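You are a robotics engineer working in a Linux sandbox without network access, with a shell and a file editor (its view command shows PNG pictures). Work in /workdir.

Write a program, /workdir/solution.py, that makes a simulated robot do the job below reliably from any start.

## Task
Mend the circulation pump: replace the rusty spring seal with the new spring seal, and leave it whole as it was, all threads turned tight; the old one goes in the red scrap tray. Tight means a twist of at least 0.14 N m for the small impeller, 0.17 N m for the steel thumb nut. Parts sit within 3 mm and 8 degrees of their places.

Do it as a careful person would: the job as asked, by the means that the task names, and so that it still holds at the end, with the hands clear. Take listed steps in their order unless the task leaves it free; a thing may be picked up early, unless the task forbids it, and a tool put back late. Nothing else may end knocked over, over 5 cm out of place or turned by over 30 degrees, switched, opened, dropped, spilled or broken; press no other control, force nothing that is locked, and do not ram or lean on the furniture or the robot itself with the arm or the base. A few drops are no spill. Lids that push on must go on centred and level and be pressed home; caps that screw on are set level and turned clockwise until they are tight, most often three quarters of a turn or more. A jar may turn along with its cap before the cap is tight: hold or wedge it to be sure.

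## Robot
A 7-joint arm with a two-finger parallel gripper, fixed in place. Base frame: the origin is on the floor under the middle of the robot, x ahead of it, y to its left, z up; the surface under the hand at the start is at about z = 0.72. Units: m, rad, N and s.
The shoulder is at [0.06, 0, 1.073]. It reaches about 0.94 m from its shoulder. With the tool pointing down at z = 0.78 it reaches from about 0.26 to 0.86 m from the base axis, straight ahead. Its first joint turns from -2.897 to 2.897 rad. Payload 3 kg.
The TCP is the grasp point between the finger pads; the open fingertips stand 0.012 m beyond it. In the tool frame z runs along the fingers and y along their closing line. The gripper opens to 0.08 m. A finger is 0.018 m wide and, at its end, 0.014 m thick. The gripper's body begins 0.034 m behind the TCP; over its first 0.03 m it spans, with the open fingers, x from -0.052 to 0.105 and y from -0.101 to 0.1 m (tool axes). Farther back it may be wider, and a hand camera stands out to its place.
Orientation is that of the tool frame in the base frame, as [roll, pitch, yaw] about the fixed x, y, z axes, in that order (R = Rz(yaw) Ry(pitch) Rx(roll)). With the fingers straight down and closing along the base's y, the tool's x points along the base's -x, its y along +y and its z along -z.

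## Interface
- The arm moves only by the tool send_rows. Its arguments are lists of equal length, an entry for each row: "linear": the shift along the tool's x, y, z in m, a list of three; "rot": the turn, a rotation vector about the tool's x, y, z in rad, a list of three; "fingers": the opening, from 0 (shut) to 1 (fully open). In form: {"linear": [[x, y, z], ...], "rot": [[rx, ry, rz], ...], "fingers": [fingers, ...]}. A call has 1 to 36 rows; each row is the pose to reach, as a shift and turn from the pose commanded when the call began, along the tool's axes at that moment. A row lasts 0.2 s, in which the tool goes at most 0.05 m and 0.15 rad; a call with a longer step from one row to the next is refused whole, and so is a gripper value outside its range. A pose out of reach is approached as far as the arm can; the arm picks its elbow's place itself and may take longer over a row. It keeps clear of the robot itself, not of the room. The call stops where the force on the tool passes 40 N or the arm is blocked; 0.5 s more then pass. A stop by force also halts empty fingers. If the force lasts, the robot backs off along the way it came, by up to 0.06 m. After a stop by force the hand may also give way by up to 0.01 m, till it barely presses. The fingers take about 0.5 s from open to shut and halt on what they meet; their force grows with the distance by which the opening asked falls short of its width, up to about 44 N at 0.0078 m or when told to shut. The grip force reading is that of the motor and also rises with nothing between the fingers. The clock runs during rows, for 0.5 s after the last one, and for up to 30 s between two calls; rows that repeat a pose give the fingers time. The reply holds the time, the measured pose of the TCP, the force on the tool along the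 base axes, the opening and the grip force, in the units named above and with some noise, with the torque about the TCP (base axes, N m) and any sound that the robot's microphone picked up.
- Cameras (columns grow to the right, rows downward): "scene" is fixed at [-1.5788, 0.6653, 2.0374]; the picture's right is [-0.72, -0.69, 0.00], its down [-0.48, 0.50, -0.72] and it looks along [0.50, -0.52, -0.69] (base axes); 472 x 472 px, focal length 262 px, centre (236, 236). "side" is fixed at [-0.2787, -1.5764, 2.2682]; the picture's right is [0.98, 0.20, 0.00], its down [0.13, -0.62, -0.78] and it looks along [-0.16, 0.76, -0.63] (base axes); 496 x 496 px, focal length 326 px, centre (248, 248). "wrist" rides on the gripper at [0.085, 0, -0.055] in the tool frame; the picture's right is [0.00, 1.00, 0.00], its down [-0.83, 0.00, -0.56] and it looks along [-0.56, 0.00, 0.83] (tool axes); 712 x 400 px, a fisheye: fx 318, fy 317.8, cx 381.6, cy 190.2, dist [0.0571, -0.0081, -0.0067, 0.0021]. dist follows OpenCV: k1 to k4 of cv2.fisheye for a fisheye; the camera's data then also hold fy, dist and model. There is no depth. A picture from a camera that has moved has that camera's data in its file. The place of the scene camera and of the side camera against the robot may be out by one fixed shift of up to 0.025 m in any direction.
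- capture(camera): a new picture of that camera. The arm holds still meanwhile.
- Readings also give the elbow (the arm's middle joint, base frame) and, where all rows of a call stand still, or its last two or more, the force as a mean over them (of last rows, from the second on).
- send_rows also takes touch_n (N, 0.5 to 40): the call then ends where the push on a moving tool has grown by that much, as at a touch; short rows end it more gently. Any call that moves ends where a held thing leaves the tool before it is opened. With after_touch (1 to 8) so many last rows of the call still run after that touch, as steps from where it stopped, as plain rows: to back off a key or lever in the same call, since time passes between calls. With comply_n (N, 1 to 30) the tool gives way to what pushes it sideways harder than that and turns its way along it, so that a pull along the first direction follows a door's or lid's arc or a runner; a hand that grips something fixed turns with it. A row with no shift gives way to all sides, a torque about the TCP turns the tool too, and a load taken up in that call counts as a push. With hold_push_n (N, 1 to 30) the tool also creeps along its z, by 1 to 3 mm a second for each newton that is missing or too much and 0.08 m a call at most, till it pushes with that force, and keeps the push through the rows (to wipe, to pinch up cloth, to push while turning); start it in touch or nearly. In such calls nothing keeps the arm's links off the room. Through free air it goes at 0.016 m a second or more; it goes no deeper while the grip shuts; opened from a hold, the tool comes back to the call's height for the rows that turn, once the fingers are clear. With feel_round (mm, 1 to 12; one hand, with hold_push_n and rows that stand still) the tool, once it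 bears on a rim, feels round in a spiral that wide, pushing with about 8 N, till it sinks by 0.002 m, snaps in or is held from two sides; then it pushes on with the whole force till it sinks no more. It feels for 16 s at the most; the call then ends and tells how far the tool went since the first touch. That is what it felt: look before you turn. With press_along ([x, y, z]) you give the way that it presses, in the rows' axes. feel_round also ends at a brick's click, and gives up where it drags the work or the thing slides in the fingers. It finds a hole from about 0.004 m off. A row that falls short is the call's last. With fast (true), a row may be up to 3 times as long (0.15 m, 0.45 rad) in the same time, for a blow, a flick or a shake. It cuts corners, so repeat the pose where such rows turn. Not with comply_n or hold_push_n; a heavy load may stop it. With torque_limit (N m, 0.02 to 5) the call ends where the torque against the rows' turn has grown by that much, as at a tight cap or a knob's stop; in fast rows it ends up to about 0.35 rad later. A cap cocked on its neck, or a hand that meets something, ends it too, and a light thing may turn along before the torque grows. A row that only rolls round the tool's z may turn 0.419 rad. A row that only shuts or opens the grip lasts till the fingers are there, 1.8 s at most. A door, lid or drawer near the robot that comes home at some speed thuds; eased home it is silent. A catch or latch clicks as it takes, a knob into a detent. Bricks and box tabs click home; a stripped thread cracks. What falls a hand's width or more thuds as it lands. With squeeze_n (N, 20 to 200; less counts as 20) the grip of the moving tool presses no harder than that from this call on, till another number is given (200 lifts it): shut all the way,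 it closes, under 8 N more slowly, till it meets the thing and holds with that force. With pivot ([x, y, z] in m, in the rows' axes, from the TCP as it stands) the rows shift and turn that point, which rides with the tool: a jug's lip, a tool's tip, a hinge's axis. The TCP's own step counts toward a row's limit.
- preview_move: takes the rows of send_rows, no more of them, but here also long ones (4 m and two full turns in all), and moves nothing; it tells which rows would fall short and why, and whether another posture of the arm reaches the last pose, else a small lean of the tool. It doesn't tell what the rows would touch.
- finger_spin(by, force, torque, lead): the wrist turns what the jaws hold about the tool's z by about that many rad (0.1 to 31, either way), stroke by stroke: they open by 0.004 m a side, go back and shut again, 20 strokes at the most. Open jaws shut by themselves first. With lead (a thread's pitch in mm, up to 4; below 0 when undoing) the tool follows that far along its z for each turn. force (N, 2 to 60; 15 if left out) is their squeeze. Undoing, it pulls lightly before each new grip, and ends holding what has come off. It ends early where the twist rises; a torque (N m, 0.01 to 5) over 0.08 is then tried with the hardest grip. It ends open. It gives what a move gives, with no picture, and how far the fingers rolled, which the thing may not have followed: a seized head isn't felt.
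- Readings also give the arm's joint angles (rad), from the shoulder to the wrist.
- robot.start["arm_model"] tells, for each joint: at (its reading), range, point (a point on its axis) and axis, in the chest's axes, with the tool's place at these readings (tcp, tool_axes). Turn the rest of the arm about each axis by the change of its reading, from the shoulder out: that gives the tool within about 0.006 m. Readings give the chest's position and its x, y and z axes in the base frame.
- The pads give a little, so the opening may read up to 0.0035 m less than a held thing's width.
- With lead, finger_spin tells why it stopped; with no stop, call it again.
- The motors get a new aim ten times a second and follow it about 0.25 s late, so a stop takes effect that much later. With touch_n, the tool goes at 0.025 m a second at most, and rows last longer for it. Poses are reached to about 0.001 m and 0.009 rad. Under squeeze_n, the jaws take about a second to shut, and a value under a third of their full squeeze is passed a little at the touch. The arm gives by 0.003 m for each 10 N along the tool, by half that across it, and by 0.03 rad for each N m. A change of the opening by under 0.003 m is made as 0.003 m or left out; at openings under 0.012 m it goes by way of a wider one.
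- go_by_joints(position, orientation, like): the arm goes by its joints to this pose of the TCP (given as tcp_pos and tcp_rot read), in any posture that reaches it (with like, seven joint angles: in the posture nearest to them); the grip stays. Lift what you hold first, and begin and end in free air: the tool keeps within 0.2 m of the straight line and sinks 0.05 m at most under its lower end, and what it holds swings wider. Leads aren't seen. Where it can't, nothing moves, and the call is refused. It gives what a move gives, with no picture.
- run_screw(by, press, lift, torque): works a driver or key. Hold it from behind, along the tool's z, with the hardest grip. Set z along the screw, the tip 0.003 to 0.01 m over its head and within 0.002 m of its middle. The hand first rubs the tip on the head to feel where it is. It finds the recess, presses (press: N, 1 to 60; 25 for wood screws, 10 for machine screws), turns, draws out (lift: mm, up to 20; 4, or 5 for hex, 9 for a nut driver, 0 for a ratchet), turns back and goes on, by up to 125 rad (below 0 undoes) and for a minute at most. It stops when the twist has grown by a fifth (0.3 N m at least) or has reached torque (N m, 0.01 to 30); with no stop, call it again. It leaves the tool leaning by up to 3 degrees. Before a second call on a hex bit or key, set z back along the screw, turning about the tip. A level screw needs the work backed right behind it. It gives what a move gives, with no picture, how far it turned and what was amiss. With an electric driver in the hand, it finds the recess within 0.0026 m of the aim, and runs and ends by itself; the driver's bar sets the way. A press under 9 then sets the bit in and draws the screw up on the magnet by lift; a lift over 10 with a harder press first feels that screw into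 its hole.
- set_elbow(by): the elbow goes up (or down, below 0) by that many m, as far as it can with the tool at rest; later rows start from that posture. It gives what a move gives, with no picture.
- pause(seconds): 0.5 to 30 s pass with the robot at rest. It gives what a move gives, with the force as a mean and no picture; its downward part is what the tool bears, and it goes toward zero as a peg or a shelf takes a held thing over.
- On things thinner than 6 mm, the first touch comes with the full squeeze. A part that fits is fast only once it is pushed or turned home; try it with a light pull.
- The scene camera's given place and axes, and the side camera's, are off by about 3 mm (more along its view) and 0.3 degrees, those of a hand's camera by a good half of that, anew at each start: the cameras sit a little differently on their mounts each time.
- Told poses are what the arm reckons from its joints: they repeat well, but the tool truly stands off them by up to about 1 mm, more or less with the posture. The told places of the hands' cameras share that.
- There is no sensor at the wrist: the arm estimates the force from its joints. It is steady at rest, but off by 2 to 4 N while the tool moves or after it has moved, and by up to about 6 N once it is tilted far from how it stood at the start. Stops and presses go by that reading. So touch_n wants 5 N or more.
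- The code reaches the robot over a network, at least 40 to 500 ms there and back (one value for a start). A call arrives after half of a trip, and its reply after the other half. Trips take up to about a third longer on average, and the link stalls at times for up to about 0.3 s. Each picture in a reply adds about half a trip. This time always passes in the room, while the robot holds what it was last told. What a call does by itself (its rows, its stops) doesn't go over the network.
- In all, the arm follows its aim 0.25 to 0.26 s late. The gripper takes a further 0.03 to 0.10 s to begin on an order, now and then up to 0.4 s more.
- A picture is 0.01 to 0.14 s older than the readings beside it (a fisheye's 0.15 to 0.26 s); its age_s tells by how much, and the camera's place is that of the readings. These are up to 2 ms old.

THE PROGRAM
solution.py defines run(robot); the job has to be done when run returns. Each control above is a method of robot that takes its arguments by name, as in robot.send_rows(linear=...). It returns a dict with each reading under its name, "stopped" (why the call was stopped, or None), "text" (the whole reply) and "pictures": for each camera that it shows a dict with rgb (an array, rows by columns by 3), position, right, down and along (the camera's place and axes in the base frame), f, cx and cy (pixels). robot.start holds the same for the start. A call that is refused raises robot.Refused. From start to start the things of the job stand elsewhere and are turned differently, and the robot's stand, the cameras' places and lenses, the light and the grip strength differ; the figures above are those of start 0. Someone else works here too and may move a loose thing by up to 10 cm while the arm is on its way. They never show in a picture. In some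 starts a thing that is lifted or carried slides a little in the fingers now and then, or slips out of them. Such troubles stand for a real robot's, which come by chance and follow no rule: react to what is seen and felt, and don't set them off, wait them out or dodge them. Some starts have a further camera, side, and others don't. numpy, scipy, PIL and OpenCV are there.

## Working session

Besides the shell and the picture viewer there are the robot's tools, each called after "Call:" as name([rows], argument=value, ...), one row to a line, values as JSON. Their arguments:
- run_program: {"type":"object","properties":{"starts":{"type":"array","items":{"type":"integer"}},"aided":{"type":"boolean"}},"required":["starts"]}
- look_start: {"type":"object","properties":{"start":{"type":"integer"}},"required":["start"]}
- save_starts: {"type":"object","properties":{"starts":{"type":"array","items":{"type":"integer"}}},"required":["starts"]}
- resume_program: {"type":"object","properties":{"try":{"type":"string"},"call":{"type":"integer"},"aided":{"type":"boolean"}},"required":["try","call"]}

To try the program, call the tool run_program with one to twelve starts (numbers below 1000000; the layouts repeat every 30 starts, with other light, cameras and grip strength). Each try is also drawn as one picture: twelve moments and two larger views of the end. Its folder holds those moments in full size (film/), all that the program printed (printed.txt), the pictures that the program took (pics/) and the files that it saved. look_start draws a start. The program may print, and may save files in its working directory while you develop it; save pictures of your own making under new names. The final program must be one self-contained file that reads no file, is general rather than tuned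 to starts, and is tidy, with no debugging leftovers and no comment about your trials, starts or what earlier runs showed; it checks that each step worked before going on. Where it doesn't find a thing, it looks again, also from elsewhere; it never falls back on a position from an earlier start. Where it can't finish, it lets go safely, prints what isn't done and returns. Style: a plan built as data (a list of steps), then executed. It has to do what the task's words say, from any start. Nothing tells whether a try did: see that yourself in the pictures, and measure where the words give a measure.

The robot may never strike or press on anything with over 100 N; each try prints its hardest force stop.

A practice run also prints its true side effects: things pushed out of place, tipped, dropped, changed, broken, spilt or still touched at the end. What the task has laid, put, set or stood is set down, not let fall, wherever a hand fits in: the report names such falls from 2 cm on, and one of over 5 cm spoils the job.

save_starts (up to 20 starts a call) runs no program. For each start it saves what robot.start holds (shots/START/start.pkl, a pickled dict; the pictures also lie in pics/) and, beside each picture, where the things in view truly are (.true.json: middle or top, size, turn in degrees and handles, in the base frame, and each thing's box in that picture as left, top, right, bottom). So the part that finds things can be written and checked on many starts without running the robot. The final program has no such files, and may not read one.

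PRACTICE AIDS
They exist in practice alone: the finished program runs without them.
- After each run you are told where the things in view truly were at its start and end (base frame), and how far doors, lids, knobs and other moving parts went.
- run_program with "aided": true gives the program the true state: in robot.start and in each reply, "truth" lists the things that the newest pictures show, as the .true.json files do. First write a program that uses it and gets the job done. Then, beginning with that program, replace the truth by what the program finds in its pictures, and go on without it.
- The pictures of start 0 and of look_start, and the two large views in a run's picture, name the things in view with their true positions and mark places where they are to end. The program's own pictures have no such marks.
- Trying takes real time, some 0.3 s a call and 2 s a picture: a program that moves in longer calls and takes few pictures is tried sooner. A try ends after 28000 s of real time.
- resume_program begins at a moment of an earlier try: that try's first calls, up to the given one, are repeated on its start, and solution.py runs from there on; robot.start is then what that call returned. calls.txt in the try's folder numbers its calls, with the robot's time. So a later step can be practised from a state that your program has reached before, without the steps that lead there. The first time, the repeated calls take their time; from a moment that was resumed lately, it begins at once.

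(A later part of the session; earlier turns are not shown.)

```bash
cd /workdir; ls; cat base.py; echo ------; cat ex7.py; echo -----; cat vw.py; cat lg.sh
```

```text
base.py
ex1.py
ex2.py
ex3.py
ex4.py
ex5.py
ex6.py
ex7.py
lg.sh
pics
runs
shots
solution.py
start0
summ.py
v
vw.py
import numpy as np, cv2, pickle, json
from scipy.spatial.transform import Rotation as Rot

def rpy(r): return Rot.from_euler('xyz', r).as_matrix()
def down(yaw, tilt=0.0):
    "yaw: direction in which the camera looks (tool -x)"
    return Rot.from_euler('z', yaw).as_matrix() @ Rot.from_euler('y', -tilt).as_matrix() @ np.diag([-1., 1., -1.])

class Arm:
    def __init__(s, robot):
        s.r = robot; s.last = robot.start; s.sync(); s.f = min(1, s.last['width']/0.08); s.n = 0; s.log = open('log.txt', 'w')
    def sync(s):
        s.p = np.array(s.last['tcp_pos'], float); s.R = rpy(s.last['tcp_rot'])
    def note(s, rep, tag=''):
        s.last = rep
        if 'out of reach' in rep['text'] and 'elbow' not in tag: raise RuntimeError(rep['text'])
        s.log.write(tag + ' | ' + ' ; '.join(l for l in rep['text'].split('\n') if not l.startswith(('chest', 'elbow'))) + '\n'); s.log.flush()
        return rep
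    def move(s, p=None, R=None, f=None, step=0.04, astep=0.14, hold=0, tag='move', **kw):
        p = s.p.copy() if p is None else np.array(p, float); R = s.R if R is None else R
        if f is not None: s.f = f
        while True:
            d = s.R.T @ (p - s.p); w = Rot.from_matrix(s.R.T @ R).as_rotvec()
            n = max(1, int(np.ceil(max(np.linalg.norm(d)/step, np.linalg.norm(w)/astep))))
            m = min(n, 36 - hold)
            k = [(i+1)/n for i in range(m)] + [m/n]*hold
            rep = s.note(s.r.send_rows(linear=[(d*t).tolist() for t in k], rot=[(w*t).tolist() for t in k], fingers=[s.f]*len(k), **kw), tag)
            if rep['stopped'] or 'hold_push_n' in kw or 'comply_n' in kw:
                s.sync()
                if rep['stopped'] and 'as was asked' not in rep['stopped']: raise RuntimeError(rep['stopped'])
                return rep
            s.p = s.p + s.R @ d * k[-1]; s.R = s.R @ Rot.from_rotvec(w*k[-1]).as_matrix()
            if m == n: return rep
    def call(s, name, **kw):
        rep = s.note(getattr(s.r, name)(**kw), name + str(kw)); s.sync(); return rep
    def snap(s, name, cam='wrist'):
        rep = s.r.capture(camera=cam); pic = dict(rep['pictures'][cam])
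        pic['tcp_pos'] = s.last['tcp_pos']; pic['tcp_rot'] = s.last['tcp_rot']; pic['truth'] = rep.get('truth'); pic['width'] = s.last['width']
        pickle.dump(pic, open(name + '.pkl', 'wb'))
        return pic

Z = np.array([0, 0, 1.])
def pump_truth(truth):
    h = [t for t in truth if 'housing' in t['name']][0]
    y = np.radians(h['yaw'] + 90); u = np.array([np.cos(y), np.sin(y), 0]); v = np.array([-u[1], u[0], 0])
    C = np.array([*h['centre'][:2], 0]) + u*0.0035
    return C, y, u, v
def yaw_of(R): return np.arctan2(-R[1, 0], -R[0, 0])
def rel_yaw(a):
    b = np.arctan2(a.p[1], a.p[0] - 0.06)
    return (yaw_of(a.R) - b - 0.785 + np.pi) % (2*np.pi) - np.pi + 0.785
def roll(a, by, hold=1, **kw):
    "by: about tool z (clockwise from above)"
    n = max(1, int(np.ceil(abs(by)/0.415)))
    k = [(i+1)/n for i in range(n)] + [1]*hold
    rep = a.note(a.r.send_rows(linear=[[0, 0, 0]]*len(k), rot=[[0, 0, by*t] for t in k], fingers=[a.f]*len(k), **kw), f'roll {by:.2f}')
    if rep['stopped']: a.sync()
    else: a.R = a.R @ Rot.from_rotvec([0, 0, by]).as_matrix()
    return rep
def set_rel(a, rel): return roll(a, rel_yaw(a) - rel)
def face(a, yaw):
    b = np.arctan2(a.p[1], a.p[0] - 0.06)
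    return set_rel(a, (yaw - b - 0.785 + np.pi) % (2*np.pi) - np.pi + 0.785)
def stroke(a, by, shut, wide, dz, back=True, **kw):
    n = int(np.ceil(abs(by)/0.415)); rows = [(0, 0, shut)]
    rows += [(0, by*(i+1)/n, shut) for i in range(n)] + [(dz, by, shut)]
    if back:
        rows += [(dz, by, wide)] + [(dz, by*(n-1-i)/n, wide) for i in range(n)]
    rep = a.note(a.r.send_rows(linear=[[0, 0, -r[0]] for r in rows], rot=[[0, 0, r[1]] for r in rows], fingers=[r[2]/0.08 for r in rows], **kw), f'stroke {by:.2f}')
    a.f = rows[-1][2]/0.08
    if rep['stopped']: a.sync()
    else:
        a.p = a.p + Z*dz; a.R = a.R @ Rot.from_rotvec([0, 0, rows[-1][1]]).as_matrix()
    return rep
def tr(pic, name):
    return [(t['centre'], t['foot_top_z'], t['yaw'], t['tilt']) for t in pic['truth'] if name in t['name'] and 'centre' in t]
def put(a, xy, ztcp, wide, top=0.90):
    a.move([xy[0], xy[1], a.p[2]], step=0.048)
    a.move([xy[0], xy[1], ztcp + 0.004], step=0.03)
    r = a.move([xy[0], xy[1], ztcp - 0.002], step=0.001, touch_n=5, tag='setdown')
    a.move(f=wide/0.08)
    a.move([a.p[0], a.p[1], top], step=0.04)
def settle(a, p, R=None, tol=0.0003, **kw):
    p = np.array(p, float)
    a.move(p, R, hold=1, **kw)
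    for i in range(2):
        e = p - a.last['tcp_pos']
        a.log.write(f'   err {np.round(e*1000, 1)}\n')
        if np.linalg.norm(e[:2]) < tol: break
        a.move(a.p + e, hold=1, tag='trim')
    else: a.log.write(f"   err {np.round((p - a.last['tcp_pos'])*1000, 1)}\n")
def at(xy, z): return np.array([xy[0], xy[1], z])
def fetch(a, xy, ztcp, R, wide, shut, top=0.9):
    a.move(at(a.p, max(top, a.p[2])), step=0.048)
    a.move(at(xy, top), R, f=wide/0.08, step=0.048)
    settle(a, at(xy, ztcp + 0.02), step=0.048)
    a.move(at(a.p, ztcp), step=0.01, hold=1); a.move(f=shut/0.08)
    a.move(at(a.p, top), step=0.04)
------
def run(robot):
    a = Arm(robot)
    y = np.radians(45); u = np.array([np.cos(y), np.sin(y), 0]); v = np.array([-u[1], u[0], 0]); C = np.array([0.5553, 0.2438, 0])
    def twist(p, name, wide, shuts):
        for shut in shuts:
            a.move(at(p, a.p[2]), f=wide/0.08); set_rel(a, 2.0); a.move(p, down(yaw_of(a.R)), hold=1); a.move(f=shut/0.08)
            for by in (0.02, 0.03, 0.05, 0.1, 0.3, 1.0):
                r = roll(a, by, hold=2)
                print(name, shut, by, r['grip_force'], r['ft_torque'][2], r.get('heard'), [t[2] for t in tr(a.snap('k'), name) if np.linalg.norm(np.array(t[0][:2]) - p[:2]) < 0.01] if by in (0.02, 0.1, 1.0) else '')
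        a.move(f=wide/0.08); a.move(at(a.p, 0.9))
    if robot.start['time_s'] > 700:
        twist(C + u*0.058 + Z*0.8565, 'nut', 0.034, (0.020, 0.0))
        n = C + 0.058*(u*np.cos(-2.182) + v*np.sin(-2.182))
        a.move(at(n, 0.9), f=0.034/0.08); a.move(at(n, 0.8592), hold=1); set_rel(a, 3.0)
        for k in range(2): stroke(a, 4.5, 0.020, 0.034, -0.0007)
        a.call('finger_spin', by=12, torque=0.3, lead=1.0); print(a.last['text'].split('\n')[-3:], tr(a.snap('k'), 'nut')); a.f = 0.45
        twist(n + Z*0.8565, 'nut', 0.034, (0.020, 0.0))
        return
    twist(C + Z*0.8405, 'impeller', 0.04, (0.025, 0.022, 0.0))
    t = np.radians(-80); o = np.array([np.cos(t), np.sin(t), 0]); w = np.array([-o[1], o[0], 0]); S = C + 0.058*o
    a.move(at(S + o*0.13, 0.9), f=0.4)
    for side, yaw, far, cases in (('-x', 100, 0.066, [(0, .05), (0, .07), (0, .09), (0, .112), (.06, .07), (.06, .112), (-.06, .112)]), ('+y', 10, 0.115, [(0, .045), (0, .112)]),
                                  ('+x', -80, 0.135, [(0, .04), (0, .05), (0, .07), (0, .112), (.02, .112), (.035, .112), (-.035, .112), (.055, .112), (-.055, .112)])):
        a.move(at(S + o*0.15, 0.9)); face(a, np.radians(yaw))
        for s, h in cases:
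            a.move(S + o*far + w*s + Z*(0.852 - h), down(np.radians(yaw)), hold=1)
            r = a.move(S + o*0.02 + w*s + Z*(0.852 - h), step=0.003, touch_n=6)
            d = a.R.T @ (at(S, 0.852) - r['tcp_pos'])
            print(side, s, h, 'stud tip in tool frame', np.round(d, 4), bool(r['stopped']))
            a.move(S + o*far + w*s + Z*(0.852 - h))
        a.move(at(a.p, 0.9))
-----
import numpy as np, cv2, pickle
def load(p): return pickle.load(open(p,'rb'))
def project(pic,P):
    P=np.asarray(P,float); d=P-np.asarray(pic['position'])
    x=d@np.asarray(pic['right']); y=d@np.asarray(pic['down']); z=d@np.asarray(pic['along'])
    r=np.hypot(x,y)+1e-12; th=np.arctan2(r,z); k=pic['dist']; t2=th*th
    td=th*(1+t2*(k[0]+t2*(k[1]+t2*(k[2]+t2*k[3]))))
    return np.stack([pic['cx']+pic['f']*td*x/r, pic['cy']+pic['fy']*td*y/r],-1)
def plane(pic,o,u,v,w,h,res,interp=cv2.INTER_CUBIC):
    "picture resampled on a plane: o centre, u right, v down"
    a=(np.arange(int(w/res))+.5)*res-w/2; b=(np.arange(int(h/res))+.5)*res-h/2
    P=np.asarray(o)+a[None,:,None]*np.asarray(u)+b[:,None,None]*np.asarray(v)
    q=project(pic,P).astype(np.float32)
    return cv2.remap(np.ascontiguousarray(pic['rgb'][:,:,::-1]),q[...,0],q[...,1],interp)
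def gamma(im,g=0.6): return (255*(im/255.)**g).astype(np.uint8)
def grid(ims,n):
    ims=list(ims)+[ims[0]*0]*(-len(ims)%n)
    return np.vstack([np.hstack(ims[j:j+n]) for j in range(0,len(ims),n)])
def overlay(pic,circles,centre,half=100,scale=3,g=0.6,flip=True):
    "circles: (x,y,z,r,colour); crop about the 3-d point centre"
    c=project(pic,centre); x0,y0=int(c[0])-half,int(c[1])-half
    im=cv2.copyMakeBorder(np.ascontiguousarray(pic['rgb'][:,:,::-1]),400,400,400,400,0)[y0+400:y0+400+2*half,x0+400:x0+400+2*half]
    im=gamma(cv2.resize(im,None,fx=scale,fy=scale,interpolation=cv2.INTER_CUBIC),g)
    for x,y,z,r,col in circles:
        t=np.linspace(0,2*np.pi,48,endpoint=False)
        q=project(pic,np.c_[x+r*np.cos(t),y+r*np.sin(t),z+0*t])
        for u,v in (q-[x0,y0]+.5)*scale-.5: cv2.circle(im,(int(round(u*8)),int(round(v*8))),8,col,-1,cv2.LINE_AA,3)
    return im[::-1,::-1].copy() if flip else im
def pump_truth(truth):
    h = [t for t in truth if 'housing' in t['name']][0]
    y = np.radians(h['yaw'] + 90); u = np.array([np.cos(y), np.sin(y), 0]); v = np.array([-u[1], u[0], 0])
    C = np.array([*h['centre'][:2], 0]) + u*0.0035
    return C, y, u, v
def crop(pic,y0=0,y1=300,x0=180,x1=480,s=2,g=.7):
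    return gamma(cv2.resize(pic['rgb'][::-1,::-1,::-1][y0:y1,x0:x1],None,fx=s,fy=s,interpolation=cv2.INTER_CUBIC),g)
#!/bin/bash
sed -e 's/time_s: //; s/tcp_pos: //; s/tcp_rot: //; s/wrist_force/F/; s/ft_torque/T/; s/mean force/mF/; s/width/w/; s/grip_force/g/; s/ ; joints allow[^]]*]//; s/ ; joint angles[^]]*]//; s/, /,/g' $1/log.txt
```

Call:
resume_program(try="012_start0", call=256, aided=true)

```text
start 0: the program crashed; ended at 636 s after 88 calls; force stops 1, the hardest at 40 N; side effects: we nut1 is still touched; picture: runs/013_start0/film.png
truly, at the start (base frame, m): new spring seal middle [0.347, 0.446, 0.728], turned 7.0 degrees; small pump housing middle [0.553, 0.241, 0.828], turned -45.0 degrees; steel thumb nut middle [0.596, 0.285, 0.847], turned -45.0 degrees; steel thumb nut middle [0.498, 0.254, 0.847], turned -45.0 degrees; steel thumb nut middle [0.565, 0.187, 0.847], turned -45.0 degrees; red scrap tray top [0.265, 0.503, 0.724], turned 46.0 degrees; pump leaflet middle [0.63, 0.465, 0.853], turned -49.0 degrees; red scrap tray middle [0.265, 0.503, 0.735], turned 46.0 degrees
truly, at the end (base frame, m): wear ring middle [0.728, 0.17, 0.724], turned -45.0 degrees; small pump housing middle [0.408, 0.342, 0.76], turned -45.0 degrees; small impeller middle [0.555, 0.244, 0.823], turned 48.0 degrees; steel thumb nut middle [0.677, 0.121, 0.726], turned 44.0 degrees; steel thumb nut middle [0.614, 0.055, 0.726], turned 45.0 degrees; steel thumb nut middle [0.643, 0.085, 0.726], turned 52.0 degrees; red scrap tray top [0.265, 0.503, 0.724], turned 45.0 degrees; pump leaflet middle [0.63, 0.465, 0.853], turned -49.0 degrees
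impeller 0.025 0.02 22.1 0.42 None [51.0]
impeller 0.025 0.03 21.6 0.24 None 
impeller 0.025 0.05 22.2 0.27 None 
impeller 0.025 0.1 21.6 0.27 None [49.0]
impeller 0.025 0.3 21.6 0.35 None 
impeller 0.025 1.0 21.9 0.08 None [48.0]
impeller 0.022 0.02 42.9 0.57 None [48.0]
impeller 0.022 0.03 42.3 0.3 None 
impeller 0.022 0.05 43.5 0.31 None 
impeller 0.022 0.1 42.9 0.4 None [48.0]
impeller 0.022 0.3 42.7 0.31 None 
impeller 0.022 1.0 43.2 0.51 None [48.0]
impeller 0.0 0.02 43.7 0.62 None [48.0]
impeller 0.0 0.03 43.4 0.65 None 
impeller 0.0 0.05 43.1 0.4 None 
impeller 0.0 0.1 43.9 0.39 None [48.0]
impeller 0.0 0.3 43.8 0.69 None 
impeller 0.0 1.0 43.3 0.35 None [48.0]
-x 0 0.05 stud tip in tool frame [-0.0557  0.0003 -0.0502] True
-x 0 0.07 stud tip in tool frame [-0.0553  0.     -0.0696] True
-x 0 0.09 stud tip in tool frame [-0.0556 -0.0005 -0.0905] True
-x 0 0.112 stud tip in tool frame [-0.0605  0.0004 -0.1111] True
-x 0.06 0.07 stud tip in tool frame [-0.0206  0.0602 -0.0708] False
-x 0.06 0.112 stud tip in tool frame [-0.0258  0.0596 -0.1127] True
-x -0.06 0.112 stud tip in tool frame [-0.0362 -0.0596 -0.1121] True
+y 0 0.045 stud tip in tool frame [ 0.0003  0.1035 -0.0451] True
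+y 0 0.112 stud tip in tool frame [-0.0002  0.1122 -0.1092] True
+x 0 0.04 stud tip in tool frame [ 0.0211 -0.0001 -0.0396] False
+x 0 0.05 stud tip in tool frame [ 0.0986  0.0001 -0.0494] True
+x 0 0.07 stud tip in tool frame [ 1.124e-01 -1.000e-04 -6.970e-02] True
Traceback (most recent call last):
  File "solution.py", line 124, in run
    a.move(S + o*far + w*s + Z*(0.852 - h), down(np.radians(yaw)), hold=1)
    ~~~~~~^^^^^^^^^^^^^^^^^^^^^^^^^^^^^^^^^^^^^^^^^^^^^^^^^^^^^^^^^^^^^^^^
  File "solution.py", line 30, in move
    if rep['stopped'] and 'as was asked' not in rep['stopped']: raise RuntimeError(rep['stopped'])
                                                                ^^^^^^^^^^^^^^^^^^^^^^^^^^^^^^^^^^
RuntimeError: stopped in row 3: the force on the tool passed its limit at 40 N (the readings are from after the stop); the commanded pose is now the measured one
```

Call:
resume_program(try="012_start0", call=405, aided=true)

```text
start 0: the program ran to its end; ended at 938 s after 63 calls; force stops 1, the hardest at 45 N; side effects: none; picture: runs/014_start0/film.png
truly, at the start (base frame, m): new spring seal middle [0.347, 0.446, 0.728], turned 7.0 degrees; small pump housing middle [0.553, 0.241, 0.828], turned -45.0 degrees; steel thumb nut middle [0.596, 0.285, 0.847], turned -45.0 degrees; steel thumb nut middle [0.498, 0.254, 0.847], turned -45.0 degrees; steel thumb nut middle [0.565, 0.187, 0.847], turned -45.0 degrees; red scrap tray top [0.265, 0.503, 0.724], turned 46.0 degrees; pump leaflet middle [0.63, 0.465, 0.853], turned -49.0 degrees; red scrap tray middle [0.265, 0.503, 0.735], turned 46.0 degrees
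truly, at the end (base frame, m): small pump housing middle [0.553, 0.242, 0.828], turned -45.0 degrees; small impeller middle [0.555, 0.244, 0.823], turned 51.0 degrees; steel thumb nut middle [0.596, 0.285, 0.847], turned 167.0 degrees; steel thumb nut middle [0.579, 0.137, 0.726], turned 43.0 degrees; steel thumb nut middle [0.565, 0.187, 0.847], turned -177.0 degrees; rusty spring seal middle [0.261, 0.5, 0.732], turned -134.0 degrees; red scrap tray top [0.265, 0.503, 0.724], turned 45.0 degrees; pump leaflet middle [0.63, 0.465, 0.853], turned -49.0 degrees
nut 0.02 0.02 21.9 0.01 None [174.0]
nut 0.02 0.03 22.0 -0.01 None 
nut 0.02 0.05 22.0 0.17 None 
nut 0.02 0.1 23.0 0.1 None [173.0]
nut 0.02 0.3 21.7 0.14 None 
nut 0.02 1.0 21.4 -0.22 None [173.0]
nut 0.0 0.02 43.6 0.1 None [173.0]
nut 0.0 0.03 44.0 0.18 None 
nut 0.0 0.05 44.2 0.24 None 
nut 0.0 0.1 44.1 0.31 None [171.0]
nut 0.0 0.3 44.1 0.13 None 
nut 0.0 1.0 44.0 0.21 None [167.0]
['fingers rolled: 6.039', 'strokes: 5', 'stopped: the twist at the wrist rose to the torque asked for'] [([0.596, 0.285, 0.847], [0.841, 0.854], 167.0, 0), ([0.579, 0.137, 0.726], [0.72, 0.733], 43.0, 0), ([0.565, 0.187, 0.847], [0.841, 0.854], -169.0, 0)]
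nut 0.02 0.02 22.2 0.22 None [-169.0]
nut 0.02 0.03 21.9 0.15 None 
nut 0.02 0.05 20.2 0.24 None 
nut 0.02 0.1 21.5 0.03 None [-170.0]
nut 0.02 0.3 22.4 0.19 None 
nut 0.02 1.0 22.2 -0.04 None [-170.0]
nut 0.0 0.02 43.8 0.08 None [-170.0]
nut 0.0 0.03 44.0 0.13 None 
nut 0.0 0.05 43.7 0.02 None 
nut 0.0 0.1 44.1 0.01 None [-172.0]
nut 0.0 0.3 43.9 0.13 None 
nut 0.0 1.0 43.3 0.24 None [-177.0]
```

```bash
cd /workdir; ./lg.sh runs/014_start0 | cut -c1-330; cat runs/014_start0/printed.txt | head -5; ls runs/014_start0
```

```text
move | 824.0 ; [0.5964,0.2845,0.93] ; [3.14,-0.004,-2.356] ; F: [-0.7,0.8,0.0] ; T: [0.01,-0.08,-0.18] ; w: 0.0339 ; g: 0.2 ; stops so far: 1,the hardest at 45 N
roll -1.70 | 825.9 ; [0.5962,0.2843,0.9303] ; [3.138,0.002,-0.655] ; F: [-0.9,-0.4,-1.6] ; T: [0.24,0.01,-0.17] ; w: 0.0339 ; g: 0.1 ; stops so far: 1,the hardest at 45 N
move | 827.2 ; [0.5956,0.2842,0.8568] ; [3.138,0.002,-0.658] ; F: [-1.2,1.4,0.9] ; T: [0.11,-0.03,-0.01] ; w: 0.0339 ; g: 0.2 ; stops so far: 1,the hardest at 45 N
move | 828.2 ; [0.5962,0.2852,0.8571] ; [3.14,0.0,-0.658] ; F: [1.7,2.4,-0.7] ; mF: [0.82,2.21,-0.45] ; T: [0.13,-0.07,-0.1] ; w: 0.0238 ; g: 21.7 ; stops so far: 1,the hardest at 45 N
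roll 0.02 | 829.5 ; [0.596,0.2853,0.8571] ; [3.142,0.0,-0.67] ; F: [2.1,2.6,-0.4] ; mF: [2.1,2.11,-0.3] ; T: [0.35,-0.13,0.01] ; w: 0.0241 ; g: 21.9 ; stops so far: 1,the hardest at 45 N
roll 0.03 | 831.1 ; [0.5961,0.2853,0.8571] ; [-3.138,0.0,-0.698] ; F: [1.3,3.1,-1.6] ; mF: [0.96,2.87,-1.54] ; T: [0.2,-0.12,-0.01] ; w: 0.0241 ; g: 22.0 ; stops so far: 1,the hardest at 45 N
roll 0.05 | 832.4 ; [0.5961,0.2854,0.8571] ; [-3.141,0.004,-0.747] ; F: [0.5,3.3,-0.1] ; mF: [1.12,4.45,-0.28] ; T: [0.05,-0.21,0.17] ; w: 0.0241 ; g: 22.0 ; stops so far: 1,the hardest at 45 N
roll 0.10 | 833.7 ; [0.5962,0.2854,0.8571] ; [-3.138,-0.002,-0.852] ; F: [3.9,3.8,-0.6] ; mF: [3.09,3.2,-0.47] ; T: [-0.09,-0.04,0.1] ; w: 0.0241 ; g: 23.0 ; stops so far: 1,the hardest at 45 N
roll 0.30 | 835.3 ; [0.5967,0.2849,0.8571] ; [-3.142,0.002,-1.15] ; F: [3.8,3.9,0.5] ; mF: [3.15,3.17,0.35] ; T: [0.1,0.18,0.14] ; w: 0.0238 ; g: 21.7 ; stops so far: 1,the hardest at 45 N
roll 1.00 | 837.0 ; [0.5965,0.2838,0.857] ; [-3.138,0.002,-2.156] ; F: [-1.0,0.5,0.0] ; mF: [-0.63,0.82,0.19] ; T: [0.09,-0.07,-0.22] ; w: 0.0238 ; g: 21.4 ; stops so far: 1,the hardest at 45 N
move | 838.2 ; [0.5965,0.2838,0.8569] ; [-3.14,0.002,-2.156] ; F: [-1.5,0.6,-0.5] ; mF: [-1.5,0.5,-0.4] ; T: [0.03,-0.15,-0.13] ; w: 0.0339 ; g: 0.0 ; stops so far: 1,the hardest at 45 N
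roll -1.50 | 839.9 ; [0.5962,0.2845,0.8571] ; [3.138,-0.005,-0.654] ; F: [-1.5,-0.5,0.3] ; T: [0.16,-0.07,-0.11] ; w: 0.0339 ; g: 0.0 ; stops so far: 1,the hardest at 45 N
move | 841.0 ; [0.5962,0.2844,0.8572] ; [3.138,-0.003,-0.658] ; F: [-1.5,-0.6,0.2] ; mF: [-1.53,-0.52,0.23] ; T: [0.16,-0.07,-0.1] ; w: 0.0339 ; g: 0.0 ; stops so far: 1,the hardest at 45 N
move | 842.0 ; [0.5964,0.2847,0.8571] ; [3.14,-0.005,-0.656] ; F: [0.8,1.1,0.6] ; mF: [-0.76,-0.2,0.67] ; T: [-0.03,0.02,-0.13] ; w: 0.0234 ; g: 43.7 ; stops so far: 1,the hardest at 45 N
roll 0.02 | 843.3 ; [0.5964,0.2848,0.8571] ; [3.14,-0.005,-0.669] ; F: [0.3,2.5,0.5] ; mF: [0.94,2.58,0.67] ; T: [0.21,-0.34,0.1] ; w: 0.0234 ; g: 43.6 ; stops so far: 1,the hardest at 45 N
roll 0.03 | 844.9 ; [0.5962,0.285,0.8571] ; [-3.14,-0.005,-0.698] ; F: [2.9,5.7,0.1] ; mF: [1.35,3.6,0.16] ; T: [0.09,-0.16,0.18] ; w: 0.0238 ; g: 44.0 ; stops so far: 1,the hardest at 45 N
roll 0.05 | 846.2 ; [0.5961,0.2854,0.857] ; [-3.138,-0.005,-0.749] ; F: [-0.2,3.3,0.9] ; mF: [0.82,4.09,0.9] ; T: [0.37,-0.28,0.24] ; w: 0.0238 ; g: 44.2 ; stops so far: 1,the hardest at 45 N
roll 0.10 | 847.5 ; [0.5963,0.2854,0.8569] ; [3.142,-0.003,-0.843] ; F: [-1.1,3.8,0.9] ; mF: [0.46,5.06,0.07] ; T: [0.07,-0.18,0.31] ; w: 0.0238 ; g: 44.1 ; stops so far: 1,the hardest at 45 N
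roll 0.30 | 849.1 ; [0.597,0.2844,0.857] ; [-3.14,0.002,-1.148] ; F: [2.3,3.8,0.7] ; mF: [3.34,4.86,-0.14] ; T: [0.03,0.11,0.13] ; w: 0.0238 ; g: 44.1 ; stops so far: 1,the hardest at 45 N
roll 1.00 | 850.8 ; [0.5962,0.2834,0.8566] ; [-3.14,-0.002,-2.152] ; F: [0.2,-2.1,-0.2] ; mF: [-0.93,-1.61,0.74] ; T: [0.1,-0.17,0.21] ; w: 0.0234 ; g: 44.0 ; stops so far: 1,the hardest at 45 N
move | 852.0 ; [0.5961,0.2841,0.8566] ; [3.141,-0.002,-2.153] ; F: [-1.1,0.2,0.0] ; mF: [-1.26,-0.72,0.06] ; T: [0.14,-0.23,0.08] ; w: 0.0336 ; g: 0.1 ; stops so far: 1,the hardest at 45 N
move | 853.1 ; [0.5956,0.2844,0.9003] ; [3.141,-0.002,-2.153] ; F: [0.6,-0.1,-1.1] ; T: [0.09,0.0,-0.04] ; w: 0.0336 ; g: 0.1 ; stops so far: 1,the hardest at 45 N
move | 854.4 ; [0.565,0.186,0.9002] ; [-3.14,0.002,-2.152] ; F: [0.6,-0.4,-0.4] ; T: [0.34,0.28,-0.09] ; w: 0.0336 ; g: 0.0 ; stops so far: 1,the hardest at 45 N
move | 855.6 ; [0.5646,0.1866,0.8598] ; [-3.14,-0.002,-2.154] ; F: [-1.1,0.2,0.0] ; T: [0.32,0.03,0.08] ; w: 0.0336 ; g: 0.1 ; stops so far: 1,the hardest at 45 N
roll -2.37 | 857.7 ; [0.5654,0.1858,0.8599] ; [3.138,0.0,0.214] ; F: [-1.0,0.1,-1.1] ; T: [0.28,0.08,0.12] ; w: 0.0336 ; g: 0.1 ; stops so far: 1,the hardest at 45 N
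stroke 4.50 | 863.8 ; [0.5651,0.1857,0.8586] ; [3.134,0.002,0.218] ; F: [-1.0,0.0,0.7] ; T: [0.12,0.03,-0.16] ; w: 0.0343 ; g: 0.1 ; stops so far: 1,the hardest at 45 N
stroke 4.50 | 870.1 ; [0.5646,0.186,0.8583] ; [3.138,-0.002,0.222] ; F: [-0.4,0.4,1.1] ; T: [0.16,-0.12,-0.06] ; w: 0.0339 ; g: 0.1 ; stops so far: 1,the hardest at 45 N
finger_spin{'by': 12,'torque': 0.3,'lead': 1.0} | 907.6 ; [0.5664,0.1864,0.8577] ; [3.142,-0.007,-2.845] ; F: [-0.9,1.4,-0.3] ; mF: [-0.91,1.35,-0.42] ; T: [0.03,-0.25,-0.01] ; w: 0.0378 ; g: 0.1 ; stops so far: 1,the hardest at 45 N ; fingers rolled: 6.039 ; strokes: 5 ; stopped: the twist at the wrist rose to the torque asked 
move | 908.8 ; [0.5656,0.1872,0.8578] ; [3.142,-0.007,-2.845] ; F: [-2.2,0.4,0.3] ; T: [0.1,-0.29,0.04] ; w: 0.0336 ; g: 0.0 ; stops so far: 1,the hardest at 45 N
roll -2.06 | 910.6 ; [0.5653,0.1867,0.8579] ; [3.133,0.0,-0.789] ; F: [-1.6,0.4,-0.5] ; T: [0.22,-0.19,0.09] ; w: 0.0336 ; g: 0.1 ; stops so far: 1,the hardest at 45 N
move | 911.7 ; [0.565,0.1867,0.8567] ; [3.141,0.0,-0.79] ; F: [-0.7,0.6,0.3] ; T: [0.13,-0.08,0.16] ; w: 0.0336 ; g: 0.1 ; stops so far: 1,the hardest at 45 N
move | 912.8 ; [0.5651,0.1868,0.8566] ; [3.141,0.0,-0.792] ; F: [0.1,1.4,0.0] ; mF: [-0.47,1.02,0.4] ; T: [0.2,-0.17,0.17] ; w: 0.0241 ; g: 22.0 ; stops so far: 1,the hardest at 45 N
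roll 0.02 | 914.1 ; [0.5652,0.1868,0.8566] ; [3.141,0.0,-0.808] ; F: [0.5,0.6,0.0] ; mF: [0.23,0.5,0.13] ; T: [0.13,0.07,0.22] ; w: 0.0241 ; g: 22.2 ; stops so far: 1,the hardest at 45 N
roll 0.03 | 915.7 ; [0.5652,0.1868,0.8566] ; [3.142,0.0,-0.836] ; F: [-1.8,-0.9,1.0] ; mF: [-0.48,-0.12,-0.34] ; T: [0.14,-0.01,0.15] ; w: 0.0241 ; g: 21.9 ; stops so far: 1,the hardest at 45 N
roll 0.05 | 917.0 ; [0.5651,0.1869,0.8566] ; [-3.14,0.0,-0.885] ; F: [-0.7,2.0,-0.3] ; mF: [-1.58,1.41,-0.03] ; T: [0.02,0.02,0.24] ; w: 0.0238 ; g: 20.2 ; stops so far: 1,the hardest at 45 N
roll 0.10 | 918.3 ; [0.5651,0.1871,0.8566] ; [-3.141,0.0,-0.99] ; F: [-2.8,-0.4,2.5] ; mF: [-0.77,0.32,0.04] ; T: [0.29,-0.11,0.03] ; w: 0.0238 ; g: 21.5 ; stops so far: 1,the hardest at 45 N
roll 0.30 | 919.9 ; [0.5655,0.1868,0.8565] ; [3.142,0.002,-1.286] ; F: [-1.8,-0.5,0.9] ; mF: [0.03,0.62,-0.07] ; T: [0.29,-0.15,0.19] ; w: 0.0241 ; g: 22.4 ; stops so far: 1,the hardest at 45 N
roll 1.00 | 921.6 ; [0.5656,0.1863,0.8566] ; [-3.138,0.002,-2.295] ; F: [0.9,-0.9,-2.0] ; mF: [0.86,-0.89,-1.46] ; T: [0.15,-0.02,-0.04] ; w: 0.0241 ; g: 22.2 ; stops so far: 1,the hardest at 45 N
move | 922.9 ; [0.5654,0.1864,0.8564] ; [-3.14,0.002,-2.293] ; F: [-1.4,0.6,-0.7] ; mF: [-0.8,-0.23,-1.18] ; T: [0.05,0.15,0.08] ; w: 0.0339 ; g: 0.0 ; stops so far: 1,the hardest at 45 N
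roll -1.50 | 924.6 ; [0.5654,0.1868,0.8565] ; [3.141,-0.002,-0.79] ; F: [-2.2,-0.5,0.5] ; T: [0.19,-0.06,-0.02] ; w: 0.0339 ; g: 0.1 ; stops so far: 1,the hardest at 45 N
move | 925.7 ; [0.5655,0.1868,0.8566] ; [3.141,-0.002,-0.794] ; F: [-2.2,-0.6,0.5] ; mF: [-2.16,-0.62,0.45] ; T: [0.2,-0.06,-0.02] ; w: 0.0339 ; g: 0.1 ; stops so far: 1,the hardest at 45 N
move | 926.8 ; [0.5654,0.1866,0.8566] ; [3.141,-0.002,-0.794] ; F: [-0.6,-0.2,0.3] ; mF: [-2.17,-1.07,0.54] ; T: [0.13,0.06,-0.02] ; w: 0.0238 ; g: 43.6 ; stops so far: 1,the hardest at 45 N
roll 0.02 | 928.1 ; [0.5654,0.1867,0.8566] ; [-3.141,-0.002,-0.808] ; F: [-0.5,0.5,0.1] ; mF: [-2.01,-0.37,0.33] ; T: [0.32,-0.1,0.08] ; w: 0.0238 ; g: 43.8 ; stops so far: 1,the hardest at 45 N
roll 0.03 | 929.6 ; [0.5654,0.1867,0.8566] ; [-3.141,-0.002,-0.835] ; F: [-0.3,1.5,-1.4] ; mF: [-1.55,0.73,-0.99] ; T: [0.01,0.05,0.13] ; w: 0.0238 ; g: 44.0 ; stops so far: 1,the hardest at 45 N
roll 0.05 | 931.0 ; [0.5653,0.1868,0.8566] ; [-3.14,-0.003,-0.883] ; F: [-3.2,-2.3,2.3] ; mF: [-1.9,-1.73,0.85] ; T: [0.16,-0.07,0.02] ; w: 0.0234 ; g: 43.7 ; stops so far: 1,the hardest at 45 N
roll 0.10 | 932.2 ; [0.5652,0.187,0.8566] ; [-3.142,-0.002,-0.986] ; F: [-4.4,0.8,1.5] ; mF: [-2.65,1.56,0.33] ; T: [-0.04,0.01,0.01] ; w: 0.0234 ; g: 44.1 ; stops so far: 1,the hardest at 45 N
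roll 0.30 | 933.8 ; [0.5656,0.1868,0.8566] ; [-3.14,0.0,-1.283] ; F: [1.2,1.0,-0.1] ; mF: [0.04,0.69,0.5] ; T: [0.19,0.13,0.13] ; w: 0.0238 ; g: 43.9 ; stops so far: 1,the hardest at 45 N
roll 1.00 | 935.5 ; [0.5659,0.1864,0.8567] ; [-3.141,-0.002,-2.288] ; F: [-0.7,-2.1,0.7] ; mF: [-0.31,-1.3,0.4] ; T: [0.31,-0.3,0.24] ; w: 0.0238 ; g: 43.3 ; stops so far: 1,the hardest at 45 N
move | 936.9 ; [0.5652,0.1871,0.8567] ; [-3.141,-0.002,-2.29] ; F: [-2.4,0.5,-0.3] ; mF: [-2.01,-0.26,-0.04] ; T: [0.14,-0.39,0.01] ; w: 0.0339 ; g: 0.1 ; stops so far: 1,the hardest at 45 N
move | 938.0 ; [0.5648,0.1873,0.9005] ; [-3.141,-0.002,-2.29] ; F: [-0.2,1.4,-0.3] ; T: [0.09,0.02,-0.14] ; w: 0.0339 ; g: 0.1 ; stops so far: 1,the hardest at 45 N
nut 0.02 0.02 21.9 0.01 None [174.0]
nut 0.02 0.03 22.0 -0.01 None 
nut 0.02 0.05 22.0 0.17 None 
nut 0.02 0.1 23.0 0.1 None [173.0]
nut 0.02 0.3 21.7 0.14 None 
calls.txt
film
film.png
k.pkl
log.txt
pics
printed.txt
solution.py
```

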